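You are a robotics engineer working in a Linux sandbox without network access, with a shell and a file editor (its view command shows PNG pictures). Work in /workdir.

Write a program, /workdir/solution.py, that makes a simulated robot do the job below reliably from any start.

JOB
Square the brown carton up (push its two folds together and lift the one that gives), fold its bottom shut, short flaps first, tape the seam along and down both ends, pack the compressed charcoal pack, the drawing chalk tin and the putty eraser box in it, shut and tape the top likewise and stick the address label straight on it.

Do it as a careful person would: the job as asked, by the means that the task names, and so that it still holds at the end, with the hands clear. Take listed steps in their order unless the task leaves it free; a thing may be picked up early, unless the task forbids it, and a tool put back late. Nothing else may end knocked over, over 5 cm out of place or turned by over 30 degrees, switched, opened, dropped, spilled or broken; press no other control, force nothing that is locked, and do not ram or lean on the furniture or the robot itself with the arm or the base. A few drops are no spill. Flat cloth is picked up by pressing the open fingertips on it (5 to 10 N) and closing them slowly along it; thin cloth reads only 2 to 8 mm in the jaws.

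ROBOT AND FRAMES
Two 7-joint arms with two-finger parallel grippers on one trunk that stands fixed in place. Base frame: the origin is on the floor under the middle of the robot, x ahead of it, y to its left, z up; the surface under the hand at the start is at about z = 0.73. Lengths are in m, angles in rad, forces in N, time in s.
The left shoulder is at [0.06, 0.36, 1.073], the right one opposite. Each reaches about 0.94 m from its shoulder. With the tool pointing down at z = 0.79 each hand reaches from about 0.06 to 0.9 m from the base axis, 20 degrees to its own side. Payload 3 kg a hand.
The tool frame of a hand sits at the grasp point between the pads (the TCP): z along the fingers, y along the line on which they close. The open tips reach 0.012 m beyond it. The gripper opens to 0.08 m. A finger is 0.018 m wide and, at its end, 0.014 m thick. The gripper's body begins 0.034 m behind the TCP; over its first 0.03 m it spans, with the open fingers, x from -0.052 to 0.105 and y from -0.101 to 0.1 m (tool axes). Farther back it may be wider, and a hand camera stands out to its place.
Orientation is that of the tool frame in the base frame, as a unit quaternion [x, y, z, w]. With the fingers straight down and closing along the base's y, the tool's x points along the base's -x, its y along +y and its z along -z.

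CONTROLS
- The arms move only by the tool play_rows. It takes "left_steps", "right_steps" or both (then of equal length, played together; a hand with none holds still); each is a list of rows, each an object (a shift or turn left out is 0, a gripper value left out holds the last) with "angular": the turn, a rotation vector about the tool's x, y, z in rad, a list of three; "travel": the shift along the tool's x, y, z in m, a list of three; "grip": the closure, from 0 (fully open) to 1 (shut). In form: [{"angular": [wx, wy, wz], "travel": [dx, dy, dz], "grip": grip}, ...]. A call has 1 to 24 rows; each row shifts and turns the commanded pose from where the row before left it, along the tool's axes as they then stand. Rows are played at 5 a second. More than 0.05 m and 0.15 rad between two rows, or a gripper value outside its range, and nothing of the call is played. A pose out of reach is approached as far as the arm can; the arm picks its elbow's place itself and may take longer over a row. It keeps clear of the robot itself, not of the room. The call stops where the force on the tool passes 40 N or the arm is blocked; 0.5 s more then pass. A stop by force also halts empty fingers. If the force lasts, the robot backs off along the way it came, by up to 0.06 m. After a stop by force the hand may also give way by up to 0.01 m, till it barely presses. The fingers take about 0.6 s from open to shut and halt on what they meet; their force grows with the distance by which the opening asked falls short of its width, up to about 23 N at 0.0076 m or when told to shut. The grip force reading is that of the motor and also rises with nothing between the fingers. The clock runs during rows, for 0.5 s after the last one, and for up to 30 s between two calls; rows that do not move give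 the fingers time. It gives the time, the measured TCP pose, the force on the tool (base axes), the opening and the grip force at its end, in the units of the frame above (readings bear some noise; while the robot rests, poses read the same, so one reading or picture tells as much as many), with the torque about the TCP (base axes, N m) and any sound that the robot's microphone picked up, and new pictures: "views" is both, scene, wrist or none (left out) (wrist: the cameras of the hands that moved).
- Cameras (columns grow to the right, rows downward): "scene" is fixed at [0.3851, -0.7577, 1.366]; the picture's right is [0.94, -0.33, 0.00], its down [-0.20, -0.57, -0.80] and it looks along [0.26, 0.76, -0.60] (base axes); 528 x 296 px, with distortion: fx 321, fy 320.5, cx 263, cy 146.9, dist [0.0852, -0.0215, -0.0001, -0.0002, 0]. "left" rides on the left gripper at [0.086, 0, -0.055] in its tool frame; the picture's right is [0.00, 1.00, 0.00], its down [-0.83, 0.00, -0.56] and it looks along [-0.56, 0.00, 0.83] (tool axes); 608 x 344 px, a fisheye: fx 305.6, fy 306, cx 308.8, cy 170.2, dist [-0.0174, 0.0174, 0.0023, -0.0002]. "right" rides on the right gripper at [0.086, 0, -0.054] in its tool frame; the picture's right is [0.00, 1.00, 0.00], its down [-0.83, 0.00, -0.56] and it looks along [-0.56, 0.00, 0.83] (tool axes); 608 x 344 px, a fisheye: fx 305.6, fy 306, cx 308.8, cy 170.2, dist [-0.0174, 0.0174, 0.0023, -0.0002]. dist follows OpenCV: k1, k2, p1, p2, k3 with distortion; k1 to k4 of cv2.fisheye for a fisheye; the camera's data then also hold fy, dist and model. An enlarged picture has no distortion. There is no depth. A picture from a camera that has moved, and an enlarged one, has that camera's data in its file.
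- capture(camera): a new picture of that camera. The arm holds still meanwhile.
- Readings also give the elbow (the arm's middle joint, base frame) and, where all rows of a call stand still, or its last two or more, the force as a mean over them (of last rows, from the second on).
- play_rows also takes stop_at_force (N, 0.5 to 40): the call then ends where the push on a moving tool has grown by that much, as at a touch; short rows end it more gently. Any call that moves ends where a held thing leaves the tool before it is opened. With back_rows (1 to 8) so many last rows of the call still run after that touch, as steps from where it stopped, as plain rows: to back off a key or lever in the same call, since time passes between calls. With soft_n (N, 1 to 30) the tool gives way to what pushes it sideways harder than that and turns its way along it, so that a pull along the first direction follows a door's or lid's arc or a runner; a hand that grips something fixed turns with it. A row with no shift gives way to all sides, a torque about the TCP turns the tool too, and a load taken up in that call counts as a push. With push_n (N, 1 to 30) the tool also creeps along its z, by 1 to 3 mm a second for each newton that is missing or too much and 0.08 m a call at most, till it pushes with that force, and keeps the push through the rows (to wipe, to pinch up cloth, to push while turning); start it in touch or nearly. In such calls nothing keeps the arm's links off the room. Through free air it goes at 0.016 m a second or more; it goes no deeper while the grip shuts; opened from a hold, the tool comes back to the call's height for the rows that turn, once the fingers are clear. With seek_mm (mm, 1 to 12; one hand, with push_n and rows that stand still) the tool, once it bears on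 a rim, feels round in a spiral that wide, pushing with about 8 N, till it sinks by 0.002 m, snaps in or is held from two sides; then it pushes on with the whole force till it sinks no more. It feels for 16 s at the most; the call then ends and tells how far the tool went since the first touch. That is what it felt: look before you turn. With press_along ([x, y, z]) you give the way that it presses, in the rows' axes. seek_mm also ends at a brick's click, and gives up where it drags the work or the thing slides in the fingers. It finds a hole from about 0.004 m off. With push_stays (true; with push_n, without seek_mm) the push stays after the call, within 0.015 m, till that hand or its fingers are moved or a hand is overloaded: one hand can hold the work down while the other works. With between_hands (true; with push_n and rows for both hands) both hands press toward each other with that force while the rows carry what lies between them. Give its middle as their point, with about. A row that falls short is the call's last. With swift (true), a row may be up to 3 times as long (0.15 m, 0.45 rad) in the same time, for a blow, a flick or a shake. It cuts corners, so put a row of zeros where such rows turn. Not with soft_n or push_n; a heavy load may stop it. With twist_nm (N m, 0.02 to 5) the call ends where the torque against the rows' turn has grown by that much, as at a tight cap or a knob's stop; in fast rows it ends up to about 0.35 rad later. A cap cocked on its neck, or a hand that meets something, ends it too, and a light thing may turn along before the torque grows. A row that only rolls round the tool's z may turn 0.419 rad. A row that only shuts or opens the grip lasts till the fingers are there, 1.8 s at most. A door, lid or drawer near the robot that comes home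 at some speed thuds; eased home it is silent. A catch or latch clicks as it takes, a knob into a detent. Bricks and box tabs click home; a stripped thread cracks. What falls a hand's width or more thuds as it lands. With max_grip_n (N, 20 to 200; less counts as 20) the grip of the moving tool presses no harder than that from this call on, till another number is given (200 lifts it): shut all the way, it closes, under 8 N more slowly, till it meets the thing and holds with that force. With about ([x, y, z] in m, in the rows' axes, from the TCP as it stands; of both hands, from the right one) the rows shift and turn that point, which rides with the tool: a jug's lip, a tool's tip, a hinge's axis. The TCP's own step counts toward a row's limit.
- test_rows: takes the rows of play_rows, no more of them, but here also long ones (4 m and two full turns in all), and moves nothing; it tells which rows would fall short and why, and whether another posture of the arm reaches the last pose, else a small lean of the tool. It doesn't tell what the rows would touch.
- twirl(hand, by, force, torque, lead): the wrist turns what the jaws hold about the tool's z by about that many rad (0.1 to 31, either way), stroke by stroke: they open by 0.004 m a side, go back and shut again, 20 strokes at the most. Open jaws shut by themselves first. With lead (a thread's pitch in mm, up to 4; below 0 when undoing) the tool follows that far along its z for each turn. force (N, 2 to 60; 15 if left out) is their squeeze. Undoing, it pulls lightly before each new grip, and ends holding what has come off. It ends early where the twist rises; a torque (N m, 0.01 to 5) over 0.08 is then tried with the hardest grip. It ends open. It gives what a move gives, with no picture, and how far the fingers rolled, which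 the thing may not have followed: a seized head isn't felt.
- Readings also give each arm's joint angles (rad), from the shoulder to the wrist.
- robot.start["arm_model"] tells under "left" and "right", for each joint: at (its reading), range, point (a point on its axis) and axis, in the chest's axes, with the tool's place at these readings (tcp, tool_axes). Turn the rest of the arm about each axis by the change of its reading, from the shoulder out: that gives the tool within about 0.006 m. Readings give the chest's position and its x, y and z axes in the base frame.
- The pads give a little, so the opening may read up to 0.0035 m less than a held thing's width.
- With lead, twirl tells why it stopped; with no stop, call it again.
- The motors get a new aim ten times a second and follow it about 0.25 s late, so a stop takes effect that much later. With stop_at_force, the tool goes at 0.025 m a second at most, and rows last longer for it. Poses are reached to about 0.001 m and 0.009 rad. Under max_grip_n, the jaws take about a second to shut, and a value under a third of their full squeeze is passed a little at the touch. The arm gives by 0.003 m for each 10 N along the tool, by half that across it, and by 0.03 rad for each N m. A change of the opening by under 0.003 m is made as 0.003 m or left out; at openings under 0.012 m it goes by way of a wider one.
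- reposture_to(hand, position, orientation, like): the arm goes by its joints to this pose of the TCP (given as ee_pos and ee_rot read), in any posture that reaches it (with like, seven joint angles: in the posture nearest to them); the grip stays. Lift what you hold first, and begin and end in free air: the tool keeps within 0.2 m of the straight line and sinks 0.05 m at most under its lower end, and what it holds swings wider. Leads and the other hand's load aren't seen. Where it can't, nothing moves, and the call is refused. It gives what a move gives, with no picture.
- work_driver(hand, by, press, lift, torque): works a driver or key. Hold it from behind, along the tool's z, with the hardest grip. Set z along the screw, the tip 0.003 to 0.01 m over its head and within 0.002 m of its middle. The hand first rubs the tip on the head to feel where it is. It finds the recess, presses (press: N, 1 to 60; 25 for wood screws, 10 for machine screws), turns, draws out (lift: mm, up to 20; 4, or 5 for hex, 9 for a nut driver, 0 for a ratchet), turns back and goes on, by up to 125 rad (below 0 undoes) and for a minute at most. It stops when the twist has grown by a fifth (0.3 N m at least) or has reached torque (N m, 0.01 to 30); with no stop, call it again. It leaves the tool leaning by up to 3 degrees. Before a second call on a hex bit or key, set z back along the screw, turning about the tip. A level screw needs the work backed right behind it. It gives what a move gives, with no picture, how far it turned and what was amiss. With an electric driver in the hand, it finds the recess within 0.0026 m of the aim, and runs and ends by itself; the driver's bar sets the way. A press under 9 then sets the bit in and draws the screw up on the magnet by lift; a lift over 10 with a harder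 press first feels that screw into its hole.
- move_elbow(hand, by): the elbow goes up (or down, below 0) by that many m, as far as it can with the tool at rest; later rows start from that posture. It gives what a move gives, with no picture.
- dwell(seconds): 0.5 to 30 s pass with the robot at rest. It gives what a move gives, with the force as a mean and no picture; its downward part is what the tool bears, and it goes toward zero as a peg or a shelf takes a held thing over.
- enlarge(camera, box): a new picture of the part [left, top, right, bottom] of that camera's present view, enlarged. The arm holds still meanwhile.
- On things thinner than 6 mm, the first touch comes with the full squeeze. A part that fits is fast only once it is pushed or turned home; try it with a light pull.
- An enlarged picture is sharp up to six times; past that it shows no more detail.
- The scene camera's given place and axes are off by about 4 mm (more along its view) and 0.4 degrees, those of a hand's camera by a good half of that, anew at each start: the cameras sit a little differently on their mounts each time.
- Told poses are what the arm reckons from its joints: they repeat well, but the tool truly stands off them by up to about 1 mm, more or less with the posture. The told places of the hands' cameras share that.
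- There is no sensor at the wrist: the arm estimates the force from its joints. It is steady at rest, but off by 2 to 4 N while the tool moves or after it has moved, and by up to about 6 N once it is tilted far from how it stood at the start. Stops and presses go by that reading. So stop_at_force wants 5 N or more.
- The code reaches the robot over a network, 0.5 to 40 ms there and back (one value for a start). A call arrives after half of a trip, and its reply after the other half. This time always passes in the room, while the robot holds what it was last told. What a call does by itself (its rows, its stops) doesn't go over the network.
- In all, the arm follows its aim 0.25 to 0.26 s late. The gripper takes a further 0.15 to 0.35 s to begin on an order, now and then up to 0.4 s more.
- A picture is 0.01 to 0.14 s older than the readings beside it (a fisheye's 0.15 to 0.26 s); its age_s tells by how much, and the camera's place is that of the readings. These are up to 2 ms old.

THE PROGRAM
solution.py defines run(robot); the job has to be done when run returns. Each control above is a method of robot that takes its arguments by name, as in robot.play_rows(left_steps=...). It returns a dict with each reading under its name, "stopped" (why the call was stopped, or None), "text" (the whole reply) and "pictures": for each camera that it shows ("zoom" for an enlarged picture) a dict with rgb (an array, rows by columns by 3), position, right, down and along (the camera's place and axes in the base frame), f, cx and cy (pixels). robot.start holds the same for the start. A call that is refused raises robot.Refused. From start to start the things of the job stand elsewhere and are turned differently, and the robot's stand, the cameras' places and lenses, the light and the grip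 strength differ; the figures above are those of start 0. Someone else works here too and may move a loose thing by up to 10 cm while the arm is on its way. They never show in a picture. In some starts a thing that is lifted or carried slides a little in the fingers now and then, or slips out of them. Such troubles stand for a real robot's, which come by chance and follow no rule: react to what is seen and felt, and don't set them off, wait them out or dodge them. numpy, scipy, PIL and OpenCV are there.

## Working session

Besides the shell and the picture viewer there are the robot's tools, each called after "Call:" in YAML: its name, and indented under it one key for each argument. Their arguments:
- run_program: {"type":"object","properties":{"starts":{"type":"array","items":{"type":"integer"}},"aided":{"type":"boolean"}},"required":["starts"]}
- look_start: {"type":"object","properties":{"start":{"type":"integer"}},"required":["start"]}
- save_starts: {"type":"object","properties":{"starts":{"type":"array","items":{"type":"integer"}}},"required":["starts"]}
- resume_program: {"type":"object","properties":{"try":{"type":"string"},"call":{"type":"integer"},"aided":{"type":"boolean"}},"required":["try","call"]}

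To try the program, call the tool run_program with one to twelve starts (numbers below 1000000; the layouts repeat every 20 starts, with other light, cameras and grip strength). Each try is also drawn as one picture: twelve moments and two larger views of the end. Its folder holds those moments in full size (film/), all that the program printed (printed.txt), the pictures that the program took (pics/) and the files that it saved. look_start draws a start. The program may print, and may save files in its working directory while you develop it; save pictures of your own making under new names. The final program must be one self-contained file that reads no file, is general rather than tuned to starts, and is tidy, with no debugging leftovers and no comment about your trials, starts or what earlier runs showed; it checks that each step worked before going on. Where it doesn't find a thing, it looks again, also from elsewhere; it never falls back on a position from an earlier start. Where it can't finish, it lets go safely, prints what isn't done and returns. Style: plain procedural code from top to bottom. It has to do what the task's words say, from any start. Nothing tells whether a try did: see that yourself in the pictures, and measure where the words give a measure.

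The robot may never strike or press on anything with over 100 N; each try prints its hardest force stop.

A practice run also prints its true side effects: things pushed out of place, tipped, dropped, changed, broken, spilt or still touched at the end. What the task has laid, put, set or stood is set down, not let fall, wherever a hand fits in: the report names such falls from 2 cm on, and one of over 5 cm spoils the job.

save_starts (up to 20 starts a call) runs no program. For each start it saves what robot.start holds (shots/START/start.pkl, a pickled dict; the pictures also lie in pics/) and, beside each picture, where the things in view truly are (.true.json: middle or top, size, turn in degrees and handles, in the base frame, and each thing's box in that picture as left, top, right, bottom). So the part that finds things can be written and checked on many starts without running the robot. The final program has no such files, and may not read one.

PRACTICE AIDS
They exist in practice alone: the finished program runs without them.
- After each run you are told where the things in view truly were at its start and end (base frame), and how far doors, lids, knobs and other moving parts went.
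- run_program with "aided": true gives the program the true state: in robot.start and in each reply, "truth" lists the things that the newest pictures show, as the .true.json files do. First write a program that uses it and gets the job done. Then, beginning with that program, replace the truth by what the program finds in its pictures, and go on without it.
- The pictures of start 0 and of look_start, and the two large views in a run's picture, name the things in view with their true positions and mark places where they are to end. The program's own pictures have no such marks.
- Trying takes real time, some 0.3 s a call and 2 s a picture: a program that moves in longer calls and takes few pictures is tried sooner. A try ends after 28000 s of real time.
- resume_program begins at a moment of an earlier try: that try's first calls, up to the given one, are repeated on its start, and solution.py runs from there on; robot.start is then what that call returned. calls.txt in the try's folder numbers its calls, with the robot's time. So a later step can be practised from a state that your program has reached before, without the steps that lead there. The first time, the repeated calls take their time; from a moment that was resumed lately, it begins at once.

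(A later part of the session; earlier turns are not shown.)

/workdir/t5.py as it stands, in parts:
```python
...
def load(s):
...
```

```bash
cd /workdir; cat e_label.py; echo ------; cat t5.py; echo ------; cat t6.py; echo -----; cat t3.py; echo ----; cat kin.py; cat fl.sh pr.sh tile.py
```

```text
def label_pose(hinge,f,gam,back=0.018):
    R=tool(f*np.cos(gam*D)-UP*np.sin(gam*D),np.cross(UP,f))
    return hinge-(back+0.012)*R[:,2],R
def lab(): 
    t=S['fresh'].get('address label'); print('   label',t and (t['centre'],t['yaw'],t['tilt'],t['foot_top_z']),force(L))
def job():
    S['hush']=1
    lb=V(0.76,0.14,0.805); f=V(1,0,0)
    move(R_,V(0.22,-0.55,1.0),DOWN)
    p,R=label_pose(lb-0.019*f+0.003*UP,f,48,0.02)
    play({L:[(p-0.1*R[:,2]+0.03*UP,R),(p-0.04*R[:,2],R)]},{L:0.0})
    move(L,p,v=0.01)
    setgrip(L,1); lab(); sshot('a',lb,0.13)
    shift(L,V(-0.01,0,0.03),v=0.008); lab()
    shift(L,V(-0.03,0,0.09),v=0.02); lab()
    T=V(0.619+0.057,-0.182+0.04,0.8255)
    def lay(al,gam,up=0): return label_pose(T+0.076*(-f*np.cos(al*D)+UP*np.sin(al*D))+up*UP,f,gam,0.02)
    play({L:[lay(50,42,0.06),lay(50,42,0.015)]}); lab()
    for al,gam in ((50,42),(35,48),(20,53),(10,55),(0,55)):
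        move(L,*lay(al,gam),v=0.008,w=0.05); lab()
    sshot('b',T,0.13)
    setgrip(L,0.8); lab()
    for k in range(3):
        shift(L,V(-0.012,0,0.002),v=0.004); lab()
    shift(L,V(-0.02,0.0,0.08)); lab(); sshot('c',T,0.13)
    R=tool(V(0,-0.15,-1),-f)
    def at(a,z): return T-a*f+z*UP-R@V(0,0,0.012),R
    play({L:[at(0.05,0.1),at(0.019,0.02)]},{L:0.6})
    for a in (0.019,0.057,0.095):
        play({L:[at(a,0.012),at(a,-0.004)]},v=0.005); dwell(1); lab(); play({L:[at(a,0.012)]},v=0.008); lab()
    play({L:[at(0.095,0.1)]}); sshot('d',T,0.13)
    play({L:[at(0.1,0.012),at(0.1,0.0015)]},v=0.01); lab()
    shift(L,V(0,0.02,0),v=0.004); lab(); state(); shift(L,0.1*UP); sshot('e',T,0.13); lab()
------
import json,glob,cam,time,sys
for f in ('a_head','b_shapes','d_vision'): exec(open(f'src/{f}.py').read())
np.set_printoptions(precision=1,suppress=True,linewidth=170)
def load(s):
    T={}
    for f in sorted(glob.glob(f'shots/{s}/pics/*.true.json')):
        t=json.load(open(f)); t=t['things'] if isinstance(t,dict) else t
        T.update({a['name']:a for a in t})
    st=cam.load(f'shots/{s}/start.pkl'); STATE.update(mount={h:np.eye(4) for h in HANDS},green={}); V={}
    for h in HANDS:
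        P=shift(*st[h+'_ee_pos']); P[:3,:3]=Rotation.from_quat(st[h+'_ee_rot']).as_matrix()
        V[h]=make_view(h,st['pictures'][h],P,st[h+'_opening']); V[h]['rgb']=st['pictures'][h]['rgb']
    return T,V
def overlay(v,faces,z=1):
    im=cv2.resize(np.ascontiguousarray(v['rgb'][:,:,::-1]),None,fx=z,fy=z,interpolation=cv2.INTER_CUBIC)
    e,s,o=outline(faces,v)
    for u in project(v,on_edges(faces,e,s)): cv2.circle(im,tuple(int(round((a+0.5)*z-0.5)) for a in u),1,(255,0,255),-1)
    return im
if __name__=='__main__':
    ims=[]
    for s in (6,25):
        T,V=load(s)
        for h,cs in ((RIGHT,('brown','green','orange','red')),(LEFT,('yellow','teal','black','white'))):
            for c in cs:
                m=colour_map(V[h],c); im=(np.nan_to_num(m,nan=0.4)[...,None]*150+V[h]['rgb'][:,:,::-1]*0.4).astype(np.uint8); ims.append(cv2.resize(im,(380,215)))
    cv2.imwrite('v/a.png',np.vstack([np.hstack(ims[i:i+4]) for i in range(0,16,4)]))
    for s in range(0,40,3):
        T,V=load(s); t0=time.time(); vs=[V[RIGHT]]
        g=search(vs,'brown',flat_shape,(0.62,-0.22,-90),0.2,range(-90,90,10),0.02); t1=time.time()
        n,q=fit(vs,'brown',flat_shape,g,(0.03,0.03,10))
        c=T['brown carton']; a=c['yaw']; tr=np.array([c['centre'][0]+0.08*cos(a),c['centre'][1]+0.08*sin(a)])
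        print(s,(n[:2]-tr)*1000,'%.1f q %.2f t %.1f %.1f'%(wrap(n[2]-a,180),q,t1-t0,time.time()-t1))
------
from t5 import *
ims=[]; rows=[]
for s in range(40):
    T,V=load(s); v=V[LEFT]; t=T['compressed charcoal pack']; P=placed(*t['centre'][:2],0.772,t['yaw'])
    u=project(v,apply(P,[(x,y,0) for x in (-.08,.08) for y in (-.04,.04)]))
    if u.min()<0 or u[:,1].max()>250: continue
    g=np.stack(np.meshgrid(np.arange(-.1,.1,.001),np.arange(-.06,.06,.001),[0]),-1)[:,:,0]
    px=project(v,apply(P,g)).astype(np.float32)
    op=cv2.morphologyEx(v['light'],cv2.MORPH_OPEN,cv2.getStructuringElement(cv2.MORPH_ELLIPSE,(9,9)))
    l=cv2.remap(op,px[...,0],px[...,1],1); b=cv2.remap(cv2.GaussianBlur(v['blue'],(0,0),1.5),px[...,0],px[...,1],1)
    if len(ims)<12: ims.append(np.vstack([cv2.remap(np.ascontiguousarray(v['rgb'][:,:,::-1]),px[...,0],px[...,1],2),np.dstack([np.clip(200+l*130,0,255).astype(np.uint8)]*3)]))
    print(s,'in %.2f %.2f  beside %.2f %.2f %.2f  blue %.3f %.3f'%(np.median(l[42:78,42:158]),np.percentile(l[42:78,42:158],90),np.median(l[40:80,20:28]),np.median(l[40:80,172:178]),np.median(l[18:26,50:150]),np.median(b[42:78,42:158]),np.median(b[40:80,20:28])))
cv2.imwrite('v/a.png',np.vstack([np.hstack(ims[:6]),np.hstack(ims[6:12])]))
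-----
import kin,numpy as np,sys
exec(open('/workdir/src/a_head.py').read())
for h in HANDS: kin.M[h]['range'][3][0]=0.5; kin.M[h]['range'][3][1]=min(kin.M[h]['range'][3][1],2.85)
print(np.round(kin.M['left']['range'],2).T)
def chk(name,h,Ts):
    q,w,m=kin.follow(h,[(T[:3,3],T[:3,:3]) for T in Ts],show=False)
    return '%s%s:%s'%(name,h[0].upper(),'%.2f'%m if w<0.002 else 'X%.0f'%(w*1000))
G=shift(*HANDLE)@DOWN
for xf,by in ((0.38,-0.025),(0.43,-0.025),(0.48,-0.025),(0.48,0.1),(0.53,0.04),(0.53,-0.025)):
    fx,fy=max(0.59,xf+0.09),min(-0.16,by-0.155); tx,ty=max(0.62,xf+0.125),min(-0.17,by-0.215); ex,ey=xf+0.145,min(-0.22,by-0.29)
    o=[]
    for mid in (ON_FLAPS,ON_BOTTOM):
        F=placed(fx,fy,TABLE+mid,ASKEW); Tp=placed(tx,ty,TABLE+mid,0); o.append('|')
        if mid==ON_FLAPS: o.append(chk('stand',LEFT,[F@flap_pinch(1,0),raised(F@flap_pinch(1,0),0.04)]))
        else:
            for h in HANDS: o.append(chk('splay',h,[raised(F@long_flap_spread(h,-18),0.06),F@long_flap_spread(h,0),F@long_flap_spread(h,85)]))
            P=F@turn(Z,90)@fingertip((0,0,-0.03),turn(Y,15)); o.append(chk('pack',LEFT,[raised(P,0.22),P]))
        for h in HANDS: o.append(chk('short',h,[raised(F@short_flap_push(h,-25,0.06),0.06)]+[F@short_flap_push(h,a,0.05) for a in (-25,60,153)]))
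        a=0 if mid==ON_FLAPS else 49
        o.append(chk('carry',RIGHT,[F@flap_pinch(-1,a)@shift(z=-0.06),F@flap_pinch(-1,a),Tp@flap_pinch(-1,a)]))
        for h in HANDS: o.append(chk('long',h,[raised(Tp@long_flap_push(h,-a-15,0.1),0.06),Tp@long_flap_push(h,-a-15,0.06),Tp@long_flap_push(h,94,0.05)]))
        o.append(chk('seam',LEFT,[Tp@seam_hold(0.08),Tp@seam_hold(0),Tp@side_hold(0)]))
        o.append(chk('tape',RIGHT,[Tp@roller_at(*a)@G for a in ((0.15,0.03,0),(0.15,-0.03,0),(0.122,-0.05,0),(0,0.007,0),(-0.1135,0.008,55),(-0.122,-0.05,55),(-0.122,-0.05,30),(-0.17,-0.03,30))]))
        if mid==ON_FLAPS:
            for h in HANDS: o.append(chk('flip',h,[placed(tx,ty,TABLE+.26,0)@wall_press(h,.05,0,45),placed(tx,ty,TABLE+.112,0)@wall_press(h,0,0,12),placed(tx,ty,TABLE+.18,0)@wall_press(h,0,0,0),placed((tx+ex)/2,(ty+ey)/2,TABLE+.18,0)@wall_press(h,0,90,0),placed(ex,ey,TABLE+.18,0)@wall_press(h,0,180,0),placed(ex,ey,TABLE+.064,0)@wall_press(h,0,180,-12)]))
            o.append(chk('carry',RIGHT,[placed(ex,ey,TABLE+ON_BOTTOM,0)@flap_pinch(-1,0)]))
    o.append(chk('label',LEFT,[label_hold(Tp@shift(-0.07,0.04,LID+0.12),42),label_hold(Tp@shift(-0.019,0.04,LID),55),Tp@fingertip((0.04,0.04,LID),turn(X,-20))]))
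    print(xf,by,' '.join(o))
----
import numpy as np, cam
from scipy.spatial.transform import Rotation as Rot
st=cam.load('/workdir/shots/14/start.pkl'); M=st['arm_model']; CH=np.array(st['chest position'])
def rot(a,t):
    K=np.array([[0,-a[2],a[1]],[a[2],0,-a[0]],[-a[1],a[0],0]]); return np.eye(3)+np.sin(t)*K+(1-np.cos(t))*K@K
def fk(h,q):
    m=M[h]; R=np.eye(3); t=np.zeros(3); P=[];A=[]
    for i in range(7):
        a=np.array(m['axis'][i]); a/=np.linalg.norm(a); p=np.array(m['point'][i])
        P.append(R@p+t+CH); A.append(R@a)
        Q=rot(a,q[i]-m['at'][i]); t=t+R@(p-Q@p); R=R@Q
    return R@np.array(m['tcp'])+t+CH, R@np.array(m['tool_axes']).T, np.array(P), np.array(A)
def ik(h,p,R,q,n=40):
    rg=np.array(M[h]['range']); mid=rg.mean(1); half=(rg[:,1]-rg[:,0])/2; q=np.array(q,float)
    for k in range(n):
        t,Q,P,A=fk(h,q); e=np.r_[p-t,0.3*Rot.from_matrix(R@Q.T).as_rotvec()]
        J=np.vstack([np.cross(A,t-P).T,0.3*A.T]); Ji=J.T@np.linalg.inv(J@J.T+1e-4*np.eye(6))
        u=(q-mid)/half; g=-0.3*u**5-0.02*(q-np.array(M[h]['at']))*np.array([0,0,1,0,0,0,0])
        d=Ji@e+((np.eye(7)-Ji@J)@g if k<n-6 else 0); d*=min(1,0.2/(np.abs(d).max()+1e-9))
        q=np.clip(q+d,rg[:,0],rg[:,1])
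    t,Q,P,A=fk(h,q)
    return q,np.linalg.norm(p-t)+0.3*Rot.from_matrix(R@Q.T).magnitude(),np.minimum(q-rg[:,0],rg[:,1]-q).min()
def follow(h,poses,q=None,show=True):
    q=np.array(M[h]['at']) if q is None else q; p0,R0,_,_=fk(h,q); worst=0; mm=9
    for p,R in poses:
        rv=Rot.from_matrix(R0.T@R).as_rotvec(); n=int(max(np.linalg.norm(p-p0)/0.08,np.linalg.norm(rv)/0.25))+1
        for i in range(1,n+1): q,e,m=ik(h,p0+(p-p0)*i/n,R0@Rot.from_rotvec(rv*i/n).as_matrix(),q,14 if i<n else 30)
        p0,R0=p,R; worst=max(worst,e); mm=min(mm,m)
        if show: P=fk(h,q)[2]; print(h[0],p.round(2),'err %.3f marg %.2f'%(e,m),q.round(2),'wrist',P[4].round(2),'elb',P[3].round(2))
    return q,worst,mm
d=$(ls -d /workdir/runs/* | tail -1); f=""; for i in "$@"; do f="$f $(ls $d/film/${i}_*.png $d/$i.png 2>/dev/null)"; done; python3 /workdir/tile.py /workdir/v/a.png 3 420 $f
cat $(ls -d /workdir/runs/* | tail -1)/printed.txt | cut -c1-170 | sed 's/ [a-z][bt]f=-\?0//g'
import sys,cv2,numpy as np,os
# tile.py out cols cellw files...
out,cols,w=sys.argv[1],int(sys.argv[2]),int(sys.argv[3])
ims=[]
for f in sys.argv[4:]:
    im=cv2.imread(f)
    if im is None: continue
    im=cv2.resize(im,(w,int(im.shape[0]*w/im.shape[1])),interpolation=cv2.INTER_AREA if w<im.shape[1] else cv2.INTER_CUBIC)
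    cv2.putText(im,os.path.basename(f)[:-4],(3,14),0,0.45,(0,255,255),1); ims.append(im)
rows=[]
for i in range(0,len(ims),cols):
    r=ims[i:i+cols]; h=max(x.shape[0] for x in r)
    row=np.zeros((h,w*cols,3),np.uint8)
    for j,x in enumerate(r): row[:x.shape[0],j*w:(j+1)*w]=x
    rows.append(row)
cv2.imwrite(out,np.vstack(rows))
```

```bash
cd /workdir; ls shots/14 shots/14/pics; python3 -c "
import json
d=json.load(open('shots/14/pics/000_scene.true.json'))
print(json.dumps(d)[:5000])"; nproc; free -g
```

```text
shots/14:
pics
start.pkl

shots/14/pics:
000_left.json
000_left.png
000_left.true.json
000_right.json
000_right.png
000_right.true.json
000_scene.json
000_scene.png
000_scene.true.json
{"time_s": 0.0, "things": [{"name": "brown carton", "centre": [0.643, -0.105, 0.732], "size": [0.22, 0.091, 0.004], "yaw": -90.0, "tilt": 0, "foot_top_z": [0.73, 0.733]}, {"name": "compressed charcoal pack", "centre": [0.626, 0.267, 0.76], "size": [0.13, 0.05, 0.024], "yaw": -90.0, "tilt": 0, "foot_top_z": [0.748, 0.772], "box": [156, 73, 194, 106]}, {"name": "brown carton inside", "top": [0.603, -0.105, 0.813], "size": [0.208, 0.148], "yaw": -90.0}, {"name": "drawing chalk tin", "centre": [0.536, 0.282, 0.759], "size": [0.095, 0.046, 0.022], "yaw": -90.0, "tilt": 0, "foot_top_z": [0.748, 0.77], "box": [128, 84, 158, 111]}, {"name": "putty eraser box", "centre": [0.546, 0.167, 0.765], "size": [0.066, 0.044, 0.034], "yaw": 0.0, "tilt": 0, "foot_top_z": [0.748, 0.782], "box": [148, 101, 180, 128]}, {"name": "address label", "centre": [0.76, 0.14, 0.805], "size": [0.076, 0.114, 0.0], "yaw": -90.0, "tilt": 0, "foot_top_z": [0.804, 0.806], "box": [213, 73, 246, 94]}, {"name": "order board", "centre": [0.581, 0.237, 0.746], "size": [0.22, 0.18, 0.032], "yaw": -90.0, "tilt": 0, "foot_top_z":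 [0.73, 0.762], "box": [119, 71, 215, 140]}, {"name": "brown carton front bottom flap", "centre": [0.557, -0.105, 0.732], "handles": [[0.524, -0.069, 0.732]], "moves": "turns", "axis": [0.0, 1.0, 0.0], "pivot": [0.597, -0.105, 0.732], "now": 0.0, "shut_open": [90.0, 0.0], "box": [186, 163, 249, 224]}, {"name": "brown carton left bottom flap", "centre": [0.561, -0.075, 0.738], "handles": [[0.528, -0.101, 0.739]], "moves": "turns", "axis": [0.0, -1.0, 0.03], "pivot": [0.601, -0.075, 0.738], "now": 0.0, "shut_open": [90.0, 0.0], "box": [187, 149, 251, 201]}, {"name": "brown carton left wall", "centre": [0.643, -0.075, 0.738], "moves": "turns", "axis": [-1.0, 0.0, 0.0], "pivot": [0.643, -0.155, 0.739], "now": 2.0, "shut_open": [90.0, 0.0], "box": [215, 135, 282, 185]}, {"name": "brown carton back bottom flap", "centre": [0.557, -0.265, 0.741], "handles": [[0.524, -0.301, 0.741]], "moves": "turns", "axis": [0.0, -1.0, 0.0], "pivot": [0.597, -0.265, 0.741], "now": 0.0, "shut_open": [90.0, 0.0], "box": [221, 186, 316, 279]}, {"name": "brown carton back wall", "centre": [0.643, -0.265, 0.741], "moves": "turns", "axis": [-1.0, 0.0, 0.0], "pivot": [0.643, -0.375, 0.739], "now": 178.0, "shut_open": [90.0, 0.0], "box": [251, 168, 352, 257]}, {"name": "brown carton right bottom flap", "centre": [0.561, -0.295, 0.735], "handles": [[0.528, -0.269, 0.734]], "moves": "turns", "axis": [0.0, 1.0, -0.03], "pivot": [0.601, -0.295, 0.735], "now": -0.0, "shut_open": [90.0, 0.0], "box": [284, 255, 317, 279]}, {"name": "brown carton right wall", "centre": [0.643, -0.295, 0.735], "moves": "turns", "axis": [-1.0, 0.0, 0.0], "pivot": [0.643, -0.215, 0.733], "now": 2.0, "shut_open": [90.0, 0.0], "box": [319, 234, 350, 257]}, {"name": "brown carton left top flap", "centre": [0.725, -0.075, 0.738], "handles":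 [[0.758, -0.075, 0.738]], "moves": "turns", "axis": [0.0, 1.0, -0.03], "pivot": [0.685, -0.075, 0.738], "now": 0.0, "shut_open": [90.0, 0.0], "box": [244, 124, 307, 169]}, {"name": "brown carton front top flap", "centre": [0.729, -0.105, 0.732], "handles": [[0.762, -0.105, 0.732]], "moves": "turns", "axis": [0.0, -1.0, 0.0], "pivot": [0.689, -0.105, 0.732], "now": 0.0, "shut_open": [90.0, 0.0], "box": [271, 125, 307, 169]}]}
2
               total        used        free      shared  buff/cache   available
Mem:               3           0           3           0           0           3
Swap:              0           0           0
```

View /workdir/start0/pics/000_scene.png

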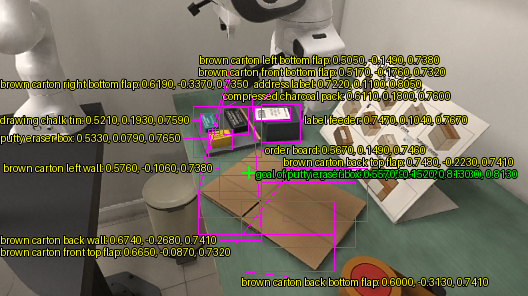

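```bash
cd /workdir; cat > t7.py <<'E'
from t5 import *
names=set()
for s in range(20):
    T,V=load(s); names|=set(T)
    c=T['brown carton']; a=c['yaw']; m=(c['centre'][0]+0.08*cos(a),c['centre'][1]+0.08*sin(a))
    f=lambda n:'(%.2f %.2f %4.0f)'%(*T[n]['centre'][:2],T[n]['yaw']) if n in T else '-'
    print('%2d flat(%.2f %.2f %4.0f)'%(s,*m,a),'gun',f('red tape gun'),'board',f('order board'),'lab',f('address label'),'ch',f('compressed charcoal pack'),'tin',f('drawing chalk tin'),'er',f('putty eraser box'))
print([n for n in names if 'carton' not in n])
T,V=load(0)
for n in T:
    if 'carton' not in n: print(T[n])
E
python3 t7.py; python3 tile.py v/a.png 4 400 $(for s in 1 3 6 8 9 11 15 18; do echo shots/$s/pics/000_scene.png; done)
```

```text
 0 flat(0.63 -0.20  -59) gun - board (0.57 0.15  -89) lab (0.72 0.11 -103) ch (0.61 0.18  -89) tin (0.52 0.19  -89) er (0.53 0.08    1)
 1 flat(0.60 -0.13  -89) gun (0.61 -0.41    8) board (0.55 0.23  -99) lab (0.74 0.13  -60) ch (0.60 0.25  -99) tin (0.52 0.28  -99) er (0.51 0.16   -9)
 2 flat(0.70 -0.16  -92) gun - board (0.65 0.16   88) lab (0.82 0.12  -85) ch (0.61 0.13   88) tin (0.70 0.11   88) er (0.69 0.23  178)
 3 flat(0.55 -0.25  -82) gun - board (0.51 0.11  -88) lab (0.66 0.12 -104) ch (0.55 0.14  -88) tin (0.46 0.16  -88) er (0.47 0.04    2)
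 4 flat(0.54 -0.15  -95) gun - board - lab (0.69 0.22  -95) ch (0.57 0.22  -84) tin (0.48 0.23  -84) er (0.50 0.12    6)
 5 flat(0.66 -0.20 -107) gun - board (0.61 0.16   92) lab (0.78 0.11 -120) ch (0.57 0.13   92) tin (0.66 0.12   92) er (0.64 0.23 -178)
 6 flat(0.64 -0.23  -10) gun - board (0.55 0.11   84) lab (0.72 0.11  -96) ch (0.50 0.09   84) tin (0.59 0.06   84) er (0.59 0.18  174)
 7 flat(0.54 -0.23  -90) gun - board (0.51 0.10  -90) lab (0.66 0.09  -90) ch (0.55 0.13  -90) tin (0.46 0.14  -90) er (0.47 0.03    0)
 8 flat(0.64 -0.23  -90) gun - board (0.61 0.09  -95) lab (0.78 0.03 -104) ch (0.65 0.12  -95) tin (0.56 0.14  -95) er (0.57 0.03   -5)
 9 flat(0.59 -0.14  -90) gun - board - lab (0.73 0.22  -63) ch (0.60 0.22  -84) tin (0.51 0.23  -84) er (0.53 0.12    6)
10 flat(0.60 -0.21  -82) gun - board (0.55 0.11  -89) lab (0.73 0.12  -81) ch (0.60 0.14  -89) tin (0.51 0.16  -89) er (0.52 0.04    1)
11 flat(0.59 -0.23  -90) gun (0.66 -0.53   23) board (0.54 0.11  -89) lab (0.70 0.03  -86) ch (0.59 0.14  -89) tin (0.50 0.15  -89) er (0.51 0.04    1)
12 flat(0.54 -0.24  -90) gun - board (0.51 0.10  -88) lab (0.66 0.07  -87) ch (0.55 0.13  -88) tin (0.46 0.14  -88) er (0.47 0.03    2)
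13 flat(0.56 -0.19  -78) gun - board (0.50 0.15  -83) lab (0.68 0.14  -97) ch (0.54 0.18  -83) tin (0.45 0.19  -83) er (0.48 0.07    7)
14 flat(0.64 -0.18  -90) gun - board (0.58 0.24  -90) lab (0.76 0.14  -90) ch (0.63 0.27  -90) tin (0.54 0.28  -90) er (0.55 0.17    0)
15 flat(0.66 -0.26  -75) gun (0.68 -0.52    4) board (0.60 0.11  -79) lab (0.77 0.08  -80) ch (0.64 0.15  -79) tin (0.55 0.15  -79) er (0.58 0.04   11)
16 flat(0.67 -0.27  -70) gun - board (0.60 0.10  -87) lab (0.77 0.11 -105) ch (0.65 0.13  -87) tin (0.56 0.14  -87) er (0.57 0.03    3)
17 flat(0.54 -0.18  -90) gun - board - lab (0.66 0.14  -90) ch (0.55 0.18  -90) tin (0.46 0.20  -90) er (0.47 0.08    0)
18 flat(0.63 -0.19  -91) gun - board (0.54 0.21  -92) lab (0.73 0.14  -98) ch (0.58 0.24  -92) tin (0.49 0.26  -92) er (0.50 0.14   -2)
19 flat(0.63 -0.13  -98) gun - board (0.60 0.21  -93) lab (0.76 0.18  -85) ch (0.65 0.24  -93) tin (0.56 0.26  -93) er (0.56 0.14   -3)
['address label', 'compressed charcoal pack', 'order board', 'label feeder', 'red tape gun', 'drawing chalk tin', 'putty eraser box']
{'name': 'compressed charcoal pack', 'centre': [0.611, 0.18, 0.76], 'size': [0.13, 0.05, 0.024], 'yaw': -89.0, 'tilt': 0, 'foot_top_z': [0.748, 0.772], 'box': [223, 107, 248, 134]}
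{'name': 'drawing chalk tin', 'centre': [0.521, 0.193, 0.759], 'size': [0.095, 0.046, 0.022], 'yaw': -89.0, 'tilt': 0, 'foot_top_z': [0.748, 0.77], 'box': [200, 113, 219, 133]}
{'name': 'putty eraser box', 'centre': [0.533, 0.079, 0.765], 'size': [0.066, 0.044, 0.034], 'yaw': 1.0, 'tilt': 0, 'foot_top_z': [0.748, 0.782], 'box': [208, 129, 232, 149]}
{'name': 'address label', 'centre': [0.722, 0.11, 0.805], 'size': [0.076, 0.114, 0.0], 'yaw': -103.0, 'tilt': 0, 'foot_top_z': [0.804, 0.806], 'box': [254, 107, 290, 120]}
{'name': 'order board', 'centre': [0.567, 0.149, 0.746], 'size': [0.22, 0.18, 0.032], 'yaw': -89.0, 'tilt': 0, 'foot_top_z': [0.73, 0.762], 'box': [193, 106, 261, 157]}
{'name': 'label feeder', 'centre': [0.747, 0.104, 0.767], 'size': [0.12, 0.118, 0.075], 'yaw': -103.0, 'tilt': 0, 'foot_top_z': [0.73, 0.805], 'box': [261, 104, 300, 142]}
```

View /workdir/v/a.png

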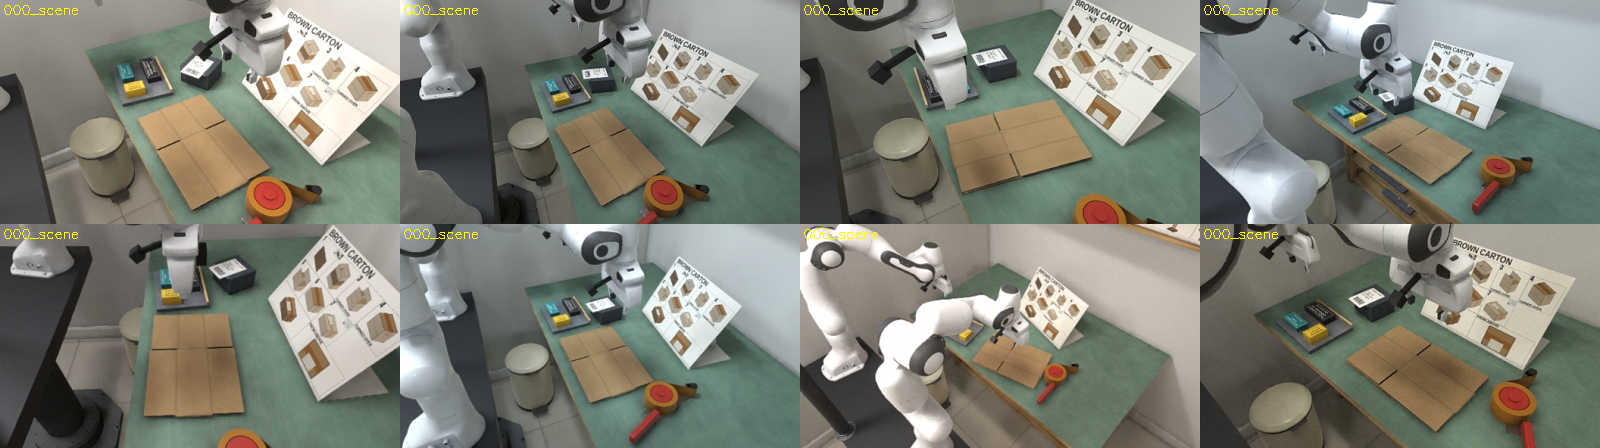

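```bash
cd /workdir; ls runs/*/gun*.pkl; for r in 02[5-9] 030; do for d in runs/${r}_*; do echo == $d; grep -v '^#' $d/printed.txt | cut -c1-150 | head -24; done; done | head -120; ls runs/030_start14 runs/030_start14/pics; head -40 runs/030_start14/calls.txt | cut -c1-200
```

```text
runs/029_start9/gun.pkl
runs/030_start14/gun.pkl
runs/039_start14/gun.pkl
runs/050_start14/gun.pkl
== runs/025_start14
gave 15.35 9.0
  ST  t=23 bbf=0 btf=0 bw=153 ftf=0 lbf=0 ltf=0 lw=27 rbf=-0 rtf=-0 rw=27 ([0.643, -0.104, 0.734], -90.0, 1)
  ST  t=25 bbf=0 btf=0 bw=131 ftf=0 lbf=0 ltf=0 lw=49 rbf=-0 rtf=-0 rw=49 ([0.644, -0.137, 0.738], -90.0, 3)
  ST  t=27 bbf=0 btf=0 bw=93 fbf=0 lbf=0 ltf=0 lw=87 rbf=-0 rtf=-0 rw=87 ([0.645, -0.189, 0.732], -90.0, 0)
  ST  t=27 bbf=0 btf=0 bw=93 fbf=0 lbf=0 ltf=0 lw=87 rbf=-0 rtf=-0 rw=87 ([0.645, -0.189, 0.732], -90.0, 0)
  ST  t=30 bbf=0 btf=0 bw=93 fbf=0 ftf=0 lbf=0 lw=87 rbf=-0 rtf=-0 rw=87 ([0.645, -0.189, 0.732], -90.0, 0)
  ST  t=34 bbf=0 btf=0 bw=45 fbf=0 ftf=0 lbf=0 lw=135 rbf=-0 rtf=-0 rw=135 ([0.645, -0.198, 0.732], -90.0, 0)
  ST  t=47 bbf=0 btf=0 bw=86 fbf=0 ftf=0 lbf=-0 lw=94 rbf=-0 rtf=-0 rw=94 ([0.644, -0.204, 0.732], -90.0, 0)
  ST rest t=50 bbf=0 btf=0 bw=88 lbf=-0 ltf=-0 lw=92 rbf=-0 rtf=-0 rw=92 ([0.644, -0.204, 0.732], -90.0, 0)
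  ST  t=56 btf=0 bw=88 fbf=0 ftf=0 lbf=-0 ltf=-0 lw=92 rbf=-0 rtf=-0 rw=92 ([0.644, -0.204, 0.732], -90.0, 0)
  ST  t=57 btf=0 bw=90 fbf=0 ftf=0 lbf=-0 ltf=-0 lw=90 rbf=-0 rtf=-0 rw=90 ([0.645, -0.201, 0.732], -90.0, 0)
  ST  t=59 btf=0 bw=90 fbf=0 ftf=0 lbf=-0 ltf=-0 lw=90 rbf=-0 rtf=-0 rw=90 ([0.645, -0.201, 0.818], -91.0, 0)
  ST  t=62 bbf=0 btf=0 bw=92 ftf=1 lbf=-0 ltf=4 lw=88 rbf=-0 rtf=5 rw=88 ([0.533, -0.194, 0.732], -91.0, 0)
  ST  t=64 bbf=0 btf=0 bw=93 ftf=1 lbf=-0 ltf=3 lw=87 rbf=-0 rtf=4 rw=87 ([0.527, -0.192, 0.732], -91.0, 0)
  ST  t=67 bbf=0 btf=0 bw=93 lbf=-0 ltf=2 lw=87 rbf=-0 rtf=2 rw=87 ([0.526, -0.192, 0.732], -91.0, 0)
  ST  t=67 bbf=0 btf=0 bw=93 lbf=-0 ltf=2 lw=87 rbf=-0 rtf=2 rw=87 ([0.526, -0.192, 0.732], -91.0, 0)
== runs/026_start14
  ST -45 t=60 btf=0 bw=90 fbf=0 ftf=0 lbf=-0 ltf=-0 lw=90 rbf=-0 rtf=-0 rw=90 ([0.648, -0.202, 0.818], -90.0, 0)
{'name': 'brown carton', 'centre': [0.648, -0.202, 0.818], 'size': [0.22, 0.091, 0.004], 'yaw': -90.0, 'tilt': 0, 'foot_top_z': [0.816, 0.82]}
  ST -30 t=61 bbf=0 btf=0 bw=108 ftf=0 lbf=-0 ltf=-0 lw=72 rbf=-0 rtf=-0 rw=72 ([0.621, -0.198, 0.79], -85.0, 21)
{'name': 'brown carton', 'centre': [0.621, -0.198, 0.79], 'size': [0.22, 0.091, 0.004], 'yaw': -85.0, 'tilt': 21, 'foot_top_z': [0.749, 0.832]}
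  ST -15 t=62 bbf=0 btf=0 bw=116 ftf=1 lbf=-0 ltf=-0 lw=64 rbf=-0 rtf=-0 rw=64 ([0.618, -0.168, 0.756], -85.0, 12)
{'name': 'brown carton', 'centre': [0.618, -0.168, 0.756], 'size': [0.22, 0.091, 0.004], 'yaw': -85.0, 'tilt': 12, 'foot_top_z': [0.73, 0.781]}
  ST 0 t=63 bbf=0 btf=0 bw=115 ftf=1 lbf=-0 ltf=0 lw=65 rbf=-0 rtf=-0 rw=65 ([0.612, -0.162, 0.752], -90.0, 11)
{'name': 'brown carton', 'centre': [0.612, -0.162, 0.752], 'size': [0.22, 0.091, 0.004], 'yaw': -90.0, 'tilt': 11, 'foot_top_z': [0.73, 0.774]}
  ST 15 t=64 bbf=0 btf=0 bw=115 ftf=1 lbf=-0 ltf=1 lw=65 rbf=-0 rtf=1 rw=65 ([0.604, -0.16, 0.752], -94.0, 11)
{'name': 'brown carton', 'centre': [0.604, -0.16, 0.752], 'size': [0.22, 0.091, 0.004], 'yaw': -94.0, 'tilt': 11, 'foot_top_z': [0.73, 0.774]}
  ST 30 t=65 bbf=0 btf=0 bw=117 ftf=1 lbf=-0 ltf=2 lw=63 rbf=-0 rtf=1 rw=63 ([0.597, -0.157, 0.755], -98.0, 12)
{'name': 'brown carton', 'centre': [0.597, -0.157, 0.755], 'size': [0.22, 0.091, 0.004], 'yaw': -98.0, 'tilt': 12, 'foot_top_z': [0.73, 0.78]}
  ST 45 t=66 bbf=0 btf=0 bw=120 ftf=0 lbf=-0 ltf=4 lw=60 rbf=-0 rtf=1 rw=60 ([0.597, -0.157, 0.759], -96.0, 14)
{'name': 'brown carton', 'centre': [0.597, -0.157, 0.759], 'size': [0.22, 0.091, 0.004], 'yaw': -96.0, 'tilt': 14, 'foot_top_z': [0.73, 0.788]}
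== runs/027_start14
  ST wait t=62 bbf=0 btf=0 bw=90 fbf=0 lbf=-0 ltf=-0 lw=90 rbf=-0 rtf=-0 rw=90 
  ST wait t=64 bbf=0 btf=0 bw=90 fbf=0 lbf=-0 ltf=-0 lw=90 rbf=-0 rtf=-0 rw=90 
  ST wait t=67 bbf=0 btf=0 bw=90 fbf=0 lbf=-0 ltf=-0 lw=90 rbf=-0 rtf=-0 rw=90 
  ST -45 t=67 bbf=0 btf=0 bw=90 fbf=0 lbf=-0 ltf=-0 lw=90 rbf=-0 rtf=-0 rw=90 
  ST -42 t=68 bbf=0 btf=0 bw=90 fbf=0 lbf=-0 ltf=-0 lw=90 rbf=-0 rtf=-0 rw=90 
  ST -39 t=69 bbf=0 btf=0 bw=90 fbf=0 lbf=-0 ltf=-0 lw=90 rbf=-0 rtf=-0 rw=90 
  ST -36 t=70 bbf=0 btf=0 bw=90 fbf=0 lbf=-0 ltf=-0 lw=90 rbf=-0 rtf=-0 rw=90 
  ST -30 t=71 bbf=0 btf=0 bw=90 fbf=0 lbf=-0 ltf=-0 lw=90 rbf=-0 rtf=-0 rw=90 
  ST -20 t=73 bbf=0 btf=0 bw=107 fbf=0 lbf=-0 ltf=0 lw=73 rbf=-0 rtf=-0 rw=73 
== runs/028_start34
gave 13.7 8.9
  ST  t=22 bbf=0 btf=0 bw=154 ftf=0 lbf=0 ltf=0 lw=26 rbf=-0 rtf=-0 rw=26 ([0.644, -0.105, 0.734], -90.0, 1)
  ST  t=24 bbf=0 btf=0 bw=130 ftf=0 lbf=0 ltf=0 lw=50 rbf=-0 rtf=-0 rw=50 ([0.644, -0.137, 0.737], -90.0, 3)
  ST  t=26 bbf=0 btf=0 bw=93 fbf=0 lbf=0 ltf=0 lw=87 rbf=-0 rtf=-0 rw=87 ([0.645, -0.189, 0.732], -90.0, 0)
  ST  t=26 bbf=0 btf=0 bw=93 fbf=0 lbf=0 ltf=0 lw=87 rbf=-0 rtf=-0 rw=87 ([0.645, -0.19, 0.732], -90.0, 0)
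  ST  t=29 bbf=0 btf=0 bw=92 fbf=0 ftf=0 lbf=0 lw=88 rbf=-0 rtf=-0 rw=88 ([0.645, -0.19, 0.732], -90.0, 0)
  ST  t=33 bbf=0 btf=0 bw=45 fbf=0 ftf=0 lbf=0 lw=135 rbf=-0 rtf=-0 rw=135 ([0.646, -0.195, 0.732], -90.0, 0)
  ST  t=46 bbf=0 btf=0 bw=87 fbf=0 ftf=0 lbf=-0 lw=93 rbf=-0 rtf=-0 rw=93 ([0.646, -0.198, 0.732], -90.0, 0)
  ST rest t=49 bbf=0 btf=0 bw=88 lbf=-0 ltf=-0 lw=92 rbf=-0 rtf=-0 rw=92 ([0.646, -0.198, 0.732], -90.0, 0)
  ST  t=55 btf=0 bw=88 fbf=0 ftf=0 lbf=-0 ltf=-0 lw=92 rbf=-0 rtf=-0 rw=92 ([0.646, -0.198, 0.732], -90.0, 0)
  ST  t=56 btf=0 bw=90 fbf=0 ftf=0 lbf=-0 ltf=-0 lw=90 rbf=-0 rtf=-0 rw=90 ([0.646, -0.196, 0.732], -91.0, 0)
  ST  t=58 btf=0 bw=90 fbf=0 ftf=0 lbf=-0 ltf=-0 lw=90 rbf=-0 rtf=-0 rw=90 ([0.646, -0.196, 0.817], -91.0, 0)
  ST  t=61 bbf=0 btf=0 bw=116 ftf=1 lbf=-0 ltf=0 lw=64 rbf=-0 rtf=1 rw=64 ([0.573, -0.154, 0.75], -97.0, 10)
  ST  t=63 bbf=0 btf=0 bw=108 ftf=1 lbf=-0 ltf=3 lw=72 rbf=-0 rtf=1 rw=72 ([0.572, -0.155, 0.732], -97.0, 0)
  ST  t=66 bbf=0 btf=0 bw=108 ftf=1 lbf=-0 ltf=2 lw=72 rbf=-0 rtf=1 rw=72 ([0.572, -0.155, 0.732], -97.0, 0)
  ST  t=66 bbf=0 btf=0 bw=108 ftf=1 lbf=-0 ltf=2 lw=72 rbf=-0 rtf=1 rw=72 ([0.572, -0.155, 0.732], -97.0, 0)
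== runs/028_start54
gave 16.35 9.0
  ST  t=23 bbf=0 btf=0 bw=151 fbf=0 lbf=0 ltf=0 lw=29 rbf=-0 rtf=-0 rw=29 ([0.644, -0.106, 0.733], -90.0, 0)
  ST  t=25 bbf=0 btf=0 bw=130 fbf=0 lbf=0 ltf=0 lw=50 rbf=-0 rtf=-0 rw=50 ([0.644, -0.138, 0.737], -90.0, 3)
  ST  t=26 bbf=0 btf=0 bw=92 fbf=0 lbf=0 ltf=0 lw=88 rbf=-0 rtf=-0 rw=88 ([0.644, -0.192, 0.732], -90.0, 0)
  ST  t=27 bbf=0 btf=0 bw=92 fbf=0 lbf=0 ltf=0 lw=88 rbf=-0 rtf=-0 rw=88 ([0.644, -0.192, 0.732], -90.0, 0)
  ST  t=29 bbf=0 btf=0 bw=92 fbf=0 ftf=0 lbf=0 lw=88 rbf=-0 rtf=-0 rw=88 ([0.644, -0.192, 0.732], -90.0, 0)
  ST  t=33 bbf=0 btf=0 bw=45 fbf=0 ftf=0 ltf=0 lw=135 rbf=-0 rtf=-0 rw=135 ([0.644, -0.199, 0.732], -90.0, 0)
  ST  t=46 bbf=0 btf=0 bw=87 fbf=0 ftf=0 ltf=-0 lw=93 rbf=-0 rtf=-0 rw=93 ([0.643, -0.204, 0.732], -90.0, 0)
  ST rest t=48 bbf=0 btf=0 bw=88 ftf=0 lbf=-0 ltf=-0 lw=92 rbf=-0 rtf=-0 rw=92 ([0.643, -0.204, 0.732], -90.0, 0)
  ST  t=54 bbf=0 btf=0 bw=88 ftf=0 lbf=-0 ltf=-0 lw=92 rbf=-0 rtf=-0 rw=92 ([0.643, -0.204, 0.732], -90.0, 0)
  ST  t=55 btf=0 bw=89 fbf=0 ftf=0 lbf=-0 ltf=-0 lw=91 rbf=-0 rtf=-0 rw=91 ([0.644, -0.203, 0.732], -91.0, 0)
  ST  t=57 btf=0 bw=89 fbf=0 ftf=0 lbf=-0 ltf=-0 lw=91 rbf=-0 rtf=-0 rw=91 ([0.644, -0.203, 0.817], -91.0, 0)
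  ST  t=60 bbf=0 btf=0 bw=117 ftf=1 lbf=-0 ltf=0 lw=63 rbf=-0 rtf=1 rw=63 ([0.576, -0.157, 0.753], -97.0, 11)
  ST  t=62 bbf=0 btf=0 bw=107 ftf=1 lbf=-0 ltf=1 lw=73 rbf=-0 rtf=1 rw=73 ([0.574, -0.159, 0.733], -97.0, 1)
  ST  t=65 bbf=0 btf=0 bw=107 ftf=1 lbf=-0 ltf=1 lw=73 rbf=-0 rtf=1 rw=73 ([0.576, -0.16, 0.732], -96.0, 0)
  ST  t=65 bbf=0 btf=0 bw=107 ftf=1 lbf=-0 ltf=1 lw=73 rbf=-0 rtf=1 rw=73 ([0.576, -0.16, 0.732], -96.0, 0)
== runs/029_start9
STOPPED stopped in row 2 (left hand): the force on the tool passed its limit at 40 N (the readings are from after the stop); the commanded pose is now
    left [0.5922 0.0748 0.7599] aim [0.593  0.075  0.7435] F [-0.5, 0.2, 0.9] M [-0.01, -0.07, -0.08] [0.288, 0.693, 0.194, 1.967, -0.26, 0.51, -0.908
    right [ 0.592  -0.3182  0.7736] aim [ 0.593  -0.3184  0.7589] F [-0.9, 0.5, 0.1] M [-0.18, 0.06, -0.19] [-0.058, 0.539, 0.073, 2.18, 0.798, 0.572,
  ST halt t=17 lw=2 ([0.593, -0.055, 0.732], -90.0, 0)
== runs/030_start14
gave 20.0 9.2
  ST  t=25 lw=26 ([0.643, -0.104, 0.735], -90.0, 2)
  ST  t=27 lw=49 ([0.643, -0.137, 0.738], -90.0, 3)
  ST  t=28 lw=86 ([0.644, -0.189, 0.732], -90.0, 0)
  ST  t=29 lw=87 ([0.644, -0.189, 0.732], -90.0, 0)
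  ST  t=31 lw=87 ([0.644, -0.189, 0.732], -90.0, 0)
  ST  t=35 lw=135 ([0.645, -0.199, 0.732], -90.0, 0)
  ST  t=48 lw=94 ([0.644, -0.204, 0.732], -90.0, 0)
  ST rest t=51 lw=92 ([0.644, -0.204, 0.732], -90.0, 0)
  ST  t=58 lw=92 ([0.644, -0.204, 0.732], -90.0, 0)
   F [0.8, -1.5, 0.9] M [0.03, -0.2, 0.24] op 0.0032 34.7 q [0.838, 0.836, 0.307, 1.719, -2.126, 1.442, 0.935]
  ST  t=66 bbf=-2 lw=82 ([0.564, -0.282, 0.897], -26.0, 92)
  ST  t=68 lw=82 ([0.571, -0.278, 0.875], -26.0, 91)
  ST  t=68 lw=82 ([0.57, -0.278, 0.875], -26.0, 91)
runs/030_start14:
calls.txt
film
film.png
gun.pkl
gun.png
pics
printed.txt
s.pkl
s.png
solution.py

runs/030_start14/pics:
000_left.json
000_left.png
000_right.json
000_right.png
000_scene.json
000_scene.png
002_right.json
002_right.png
044_zoom.json
044_zoom.png
1 2.1 s play_rows
2 2.2 s capture
3 4.5 s play_rows
4 6.2 s play_rows
5 7.5 s play_rows
6 10.1 s play_rows
7 11.2 s play_rows
8 12.6 s play_rows
9 16.1 s play_rows
10 17.2 s play_rows
11 18.3 s play_rows
12 19.7 s play_rows
13 20.4 s play_rows
14 21.1 s play_rows
15 21.9 s play_rows
16 22.6 s play_rows
17 23.4 s play_rows
18 25.3 s play_rows
19 27.0 s play_rows
20 28.4 s play_rows
21 29.1 s play_rows
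22 31.3 s play_rows
23 35.4 s play_rows
24 44.0 s dwell
25 48.1 s play_rows
26 49.8 s play_rows
27 50.8 s play_rows
28 52.9 s play_rows
29 57.9 s play_rows
30 59.4 s play_rows
31 64.1 s play_rows
32 66.1 s play_rows
33 67.5 s play_rows
34 67.5 s enlarge
```

```bash
cd /workdir; ls -t v | head -30; cat cam.py; python3 - <<'E'
import cam
st=cam.load('shots/14/start.pkl')
print([k for k in st]); print(st['text'][:1500] if 'text' in st else '')
print({k:(v if k!='rgb' else v.shape) for k,v in st['pictures']['left'].items()})
E
ls -la --time-style=full-iso runs/05[0-4]*/printed.txt runs/05[0-4]*/solution.py; tail -2 runs/051_start14/calls.txt
```

```text
a.png
b.png
pl13.png
pl8.png
pl6.png
pl3.png
pl2.png
pl0.png
top.png
t.png
t2.png
all1.png
all0.png
import numpy as np, cv2, pickle
def project(p,X):
    X=np.asarray(X,float); d=X-np.asarray(p['position'])
    x,y,z=d@np.asarray(p['right']),d@np.asarray(p['down']),d@np.asarray(p['along'])
    k=p.get('dist'); m=p.get('model')
    if m=='fisheye':
        r=np.hypot(x,y)+1e-12; t=np.arctan2(r,z); t2=t*t
        s=t*(1+t2*(k[0]+t2*(k[1]+t2*(k[2]+t2*k[3]))))/r; a,b=x*s,y*s
    else:
        a,b=x/z,y/z
        if k is not None:
            r2=a*a+b*b; s=1+r2*(k[0]+r2*(k[1]+r2*k[4])); a,b=a*s+2*k[2]*a*b+k[3]*(r2+2*a*a),b*s+k[2]*(r2+2*b*b)+2*k[3]*a*b
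    return np.stack([p['cx']+p['f']*a,p['cy']+p.get('fy',p['f'])*b],-1)
def rays(p,uv):
    uv=np.asarray(uv,float); a=(uv[...,0]-p['cx'])/p['f']; b=(uv[...,1]-p['cy'])/p.get('fy',p['f']); k=p.get('dist')
    if p.get('model')=='fisheye':
        r=np.hypot(a,b)+1e-12; t=r.copy()
        for _ in range(8): t2=t*t; t=r/(1+t2*(k[0]+t2*(k[1]+t2*(k[2]+t2*k[3]))))
        x,y,z=a/r*np.sin(t),b/r*np.sin(t),np.cos(t)
    else:
        x,y=a,b
        if k is not None:
            for _ in range(10): r2=x*x+y*y; s=1+r2*(k[0]+r2*(k[1]+r2*k[4])); x,y=a/s,b/s
        z=np.ones_like(x)
    d=x[...,None]*np.asarray(p['right'])+y[...,None]*np.asarray(p['down'])+z[...,None]*np.asarray(p['along'])
    return d/np.linalg.norm(d,axis=-1,keepdims=True)
def plane_view(p,O,u,v,ur,vr,res):
    U,Vv=np.meshgrid(np.arange(ur[0],ur[1],res),np.arange(vr[1],vr[0],-res))
    X=np.asarray(O)+U[...,None]*np.asarray(u)+Vv[...,None]*np.asarray(v)
    uv=project(p,X).astype(np.float32)
    return cv2.remap(np.ascontiguousarray(np.asarray(p['rgb'])[:,:,::-1]),uv[...,0],uv[...,1],cv2.INTER_CUBIC)
def grid(im,ur,vr,res,step=0.02):
    im=im.copy()
    for a in np.arange(np.ceil(ur[0]/step)*step,ur[1],step):
        x=int(round((a-ur[0])/res)); im[::4,min(x,im.shape[1]-1)]=(255,255,0); cv2.putText(im,'%d'%round(a*1000),(x+2,12),0,0.4,(0,255,255),1)
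    for a in np.arange(np.ceil(vr[0]/step)*step,vr[1],step):
        y=int(round((vr[1]-a)/res)); im[min(y,im.shape[0]-1),::4]=(255,255,0); cv2.putText(im,'%d'%round(a*1000),(2,y-2),0,0.4,(0,255,255),1)
    return im
def load(f): return pickle.load(open(f,'rb'))
def tri(obs):
    A=np.zeros((3,3)); b=np.zeros(3)
    for p,uv in obs:
        d=rays(p,np.array(uv,float)); M=np.eye(3)-np.outer(d,d); A+=M; b+=M@np.asarray(p['position'])
    return np.linalg.solve(A,b)
['stopped', 'text', 'time', 'left_ee_pos', 'left_ee_rot', 'left_contact_force', 'left_moment', 'left_opening', 'left_grasp_force', 'left_joint angles', 'left_elbow', 'right_ee_pos', 'right_ee_rot', 'right_contact_force', 'right_moment', 'right_opening', 'right_grasp_force', 'right_joint angles', 'right_elbow', 'chest position', 'chest axes', 'pictures', 'arm_model']
time: 0.0
left_ee_pos: [0.592, 0.2327, 1.0205]
left_ee_rot: [0.0, 1.0, 0.0, 0.0]
left_contact_force: [0.0, 0.0, 0.0]
left_moment: [0.0, 0.0, 0.0]
left_opening: 0.08
left_grasp_force: 0.0
left_joint angles: [0.138, 0.052, 0.098, 2.142, -0.005, 0.949, 0.239]
left_elbow: [0.1571, 0.338, 1.3842]
right_ee_pos: [0.578, -0.1559, 1.0149]
right_ee_rot: [0.0, 1.0, 0.0, 0.0]
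right_contact_force: [0.0, 0.0, 0.0]
right_moment: [0.0, 0.0, 0.0]
right_opening: 0.08
right_grasp_force: 0.0
right_joint angles: [0.293, 0.086, 0.084, 2.114, -0.009, 0.942, 0.382]
right_elbow: [0.162, -0.322, 1.381]
chest position: [-0.0, -0.0, 1.0729]
chest axes: [[1.0, 0.0, 0.0], [0.0, 1.0, 0.0], [0.0, 0.0, 1.0]]
{'position': array([0.5073, 0.2324, 1.0745]), 'right': array([ 0.001 ,  1.    , -0.0012]), 'down': array([ 8.272e-01, -2.000e-04,  5.620e-01]), 'along': array([ 0.562 , -0.0017, -0.8272]), 'f': 305.6, 'cx': 308.8, 'cy': 170.2, 'fy': 306.0, 'dist': array([-0.0174,  0.0174,  0.0023, -0.0002]), 'model': 'fisheye', 'age_s': 0.177, 'rgb': (344, 608, 3)}
-rw-r--r-- 1 agent agent   941 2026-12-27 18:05:45.482011513 +0000 runs/050_start14/printed.txt
-rw-r--r-- 1 agent agent 17808 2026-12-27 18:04:54.808114378 +0000 runs/050_start14/solution.py
-rw-r--r-- 1 agent agent  1135 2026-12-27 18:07:02.541392314 +0000 runs/051_start14/printed.txt
-rw-r--r-- 1 agent agent 17836 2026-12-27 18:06:20.771135223 +0000 runs/051_start14/solution.py
-rw-r--r-- 1 agent agent  1485 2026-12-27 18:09:00.639265450 +0000 runs/052_start14/printed.txt
-rw-r--r-- 1 agent agent 18148 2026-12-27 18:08:00.680537054 +0000 runs/052_start14/solution.py
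-rw-r--r-- 1 agent agent  1390 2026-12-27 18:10:19.357400615 +0000 runs/053_start14/printed.txt
-rw-r--r-- 1 agent agent 18669 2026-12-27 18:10:00.284398831 +0000 runs/053_start14/solution.py
-rw-r--r-- 1 agent agent  1832 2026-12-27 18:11:31.933403677 +0000 runs/054_start14/printed.txt
-rw-r--r-- 1 agent agent 19004 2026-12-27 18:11:06.965672966 +0000 runs/054_start14/solution.py
257 486.4 s enlarge
258 488.9 s play_rows
```

```bash
cd /workdir; ls runs/002_start0 runs/003_start0 runs/004_start11 | grep png | tr '\n' ' '
```

```text
a.png b.png c.png d.png e.png f.png film.png c.png cz.png film.png g0.png g1.png g2.png g3.png g4.png g5.png gz0.png gz1.png gz2.png gz3.png gz4.png gz5.png l0.png l1.png l2.png lz0.png lz1.png lz2.png a0.png a10.png a15.png a20.png a30.png a5.png film.png 
```

```bash
cd /workdir; python3 tile.py v/a.png 3 520 runs/002_start0/{a,b,c,d,e,f}.png
```

```text
(no output)
```

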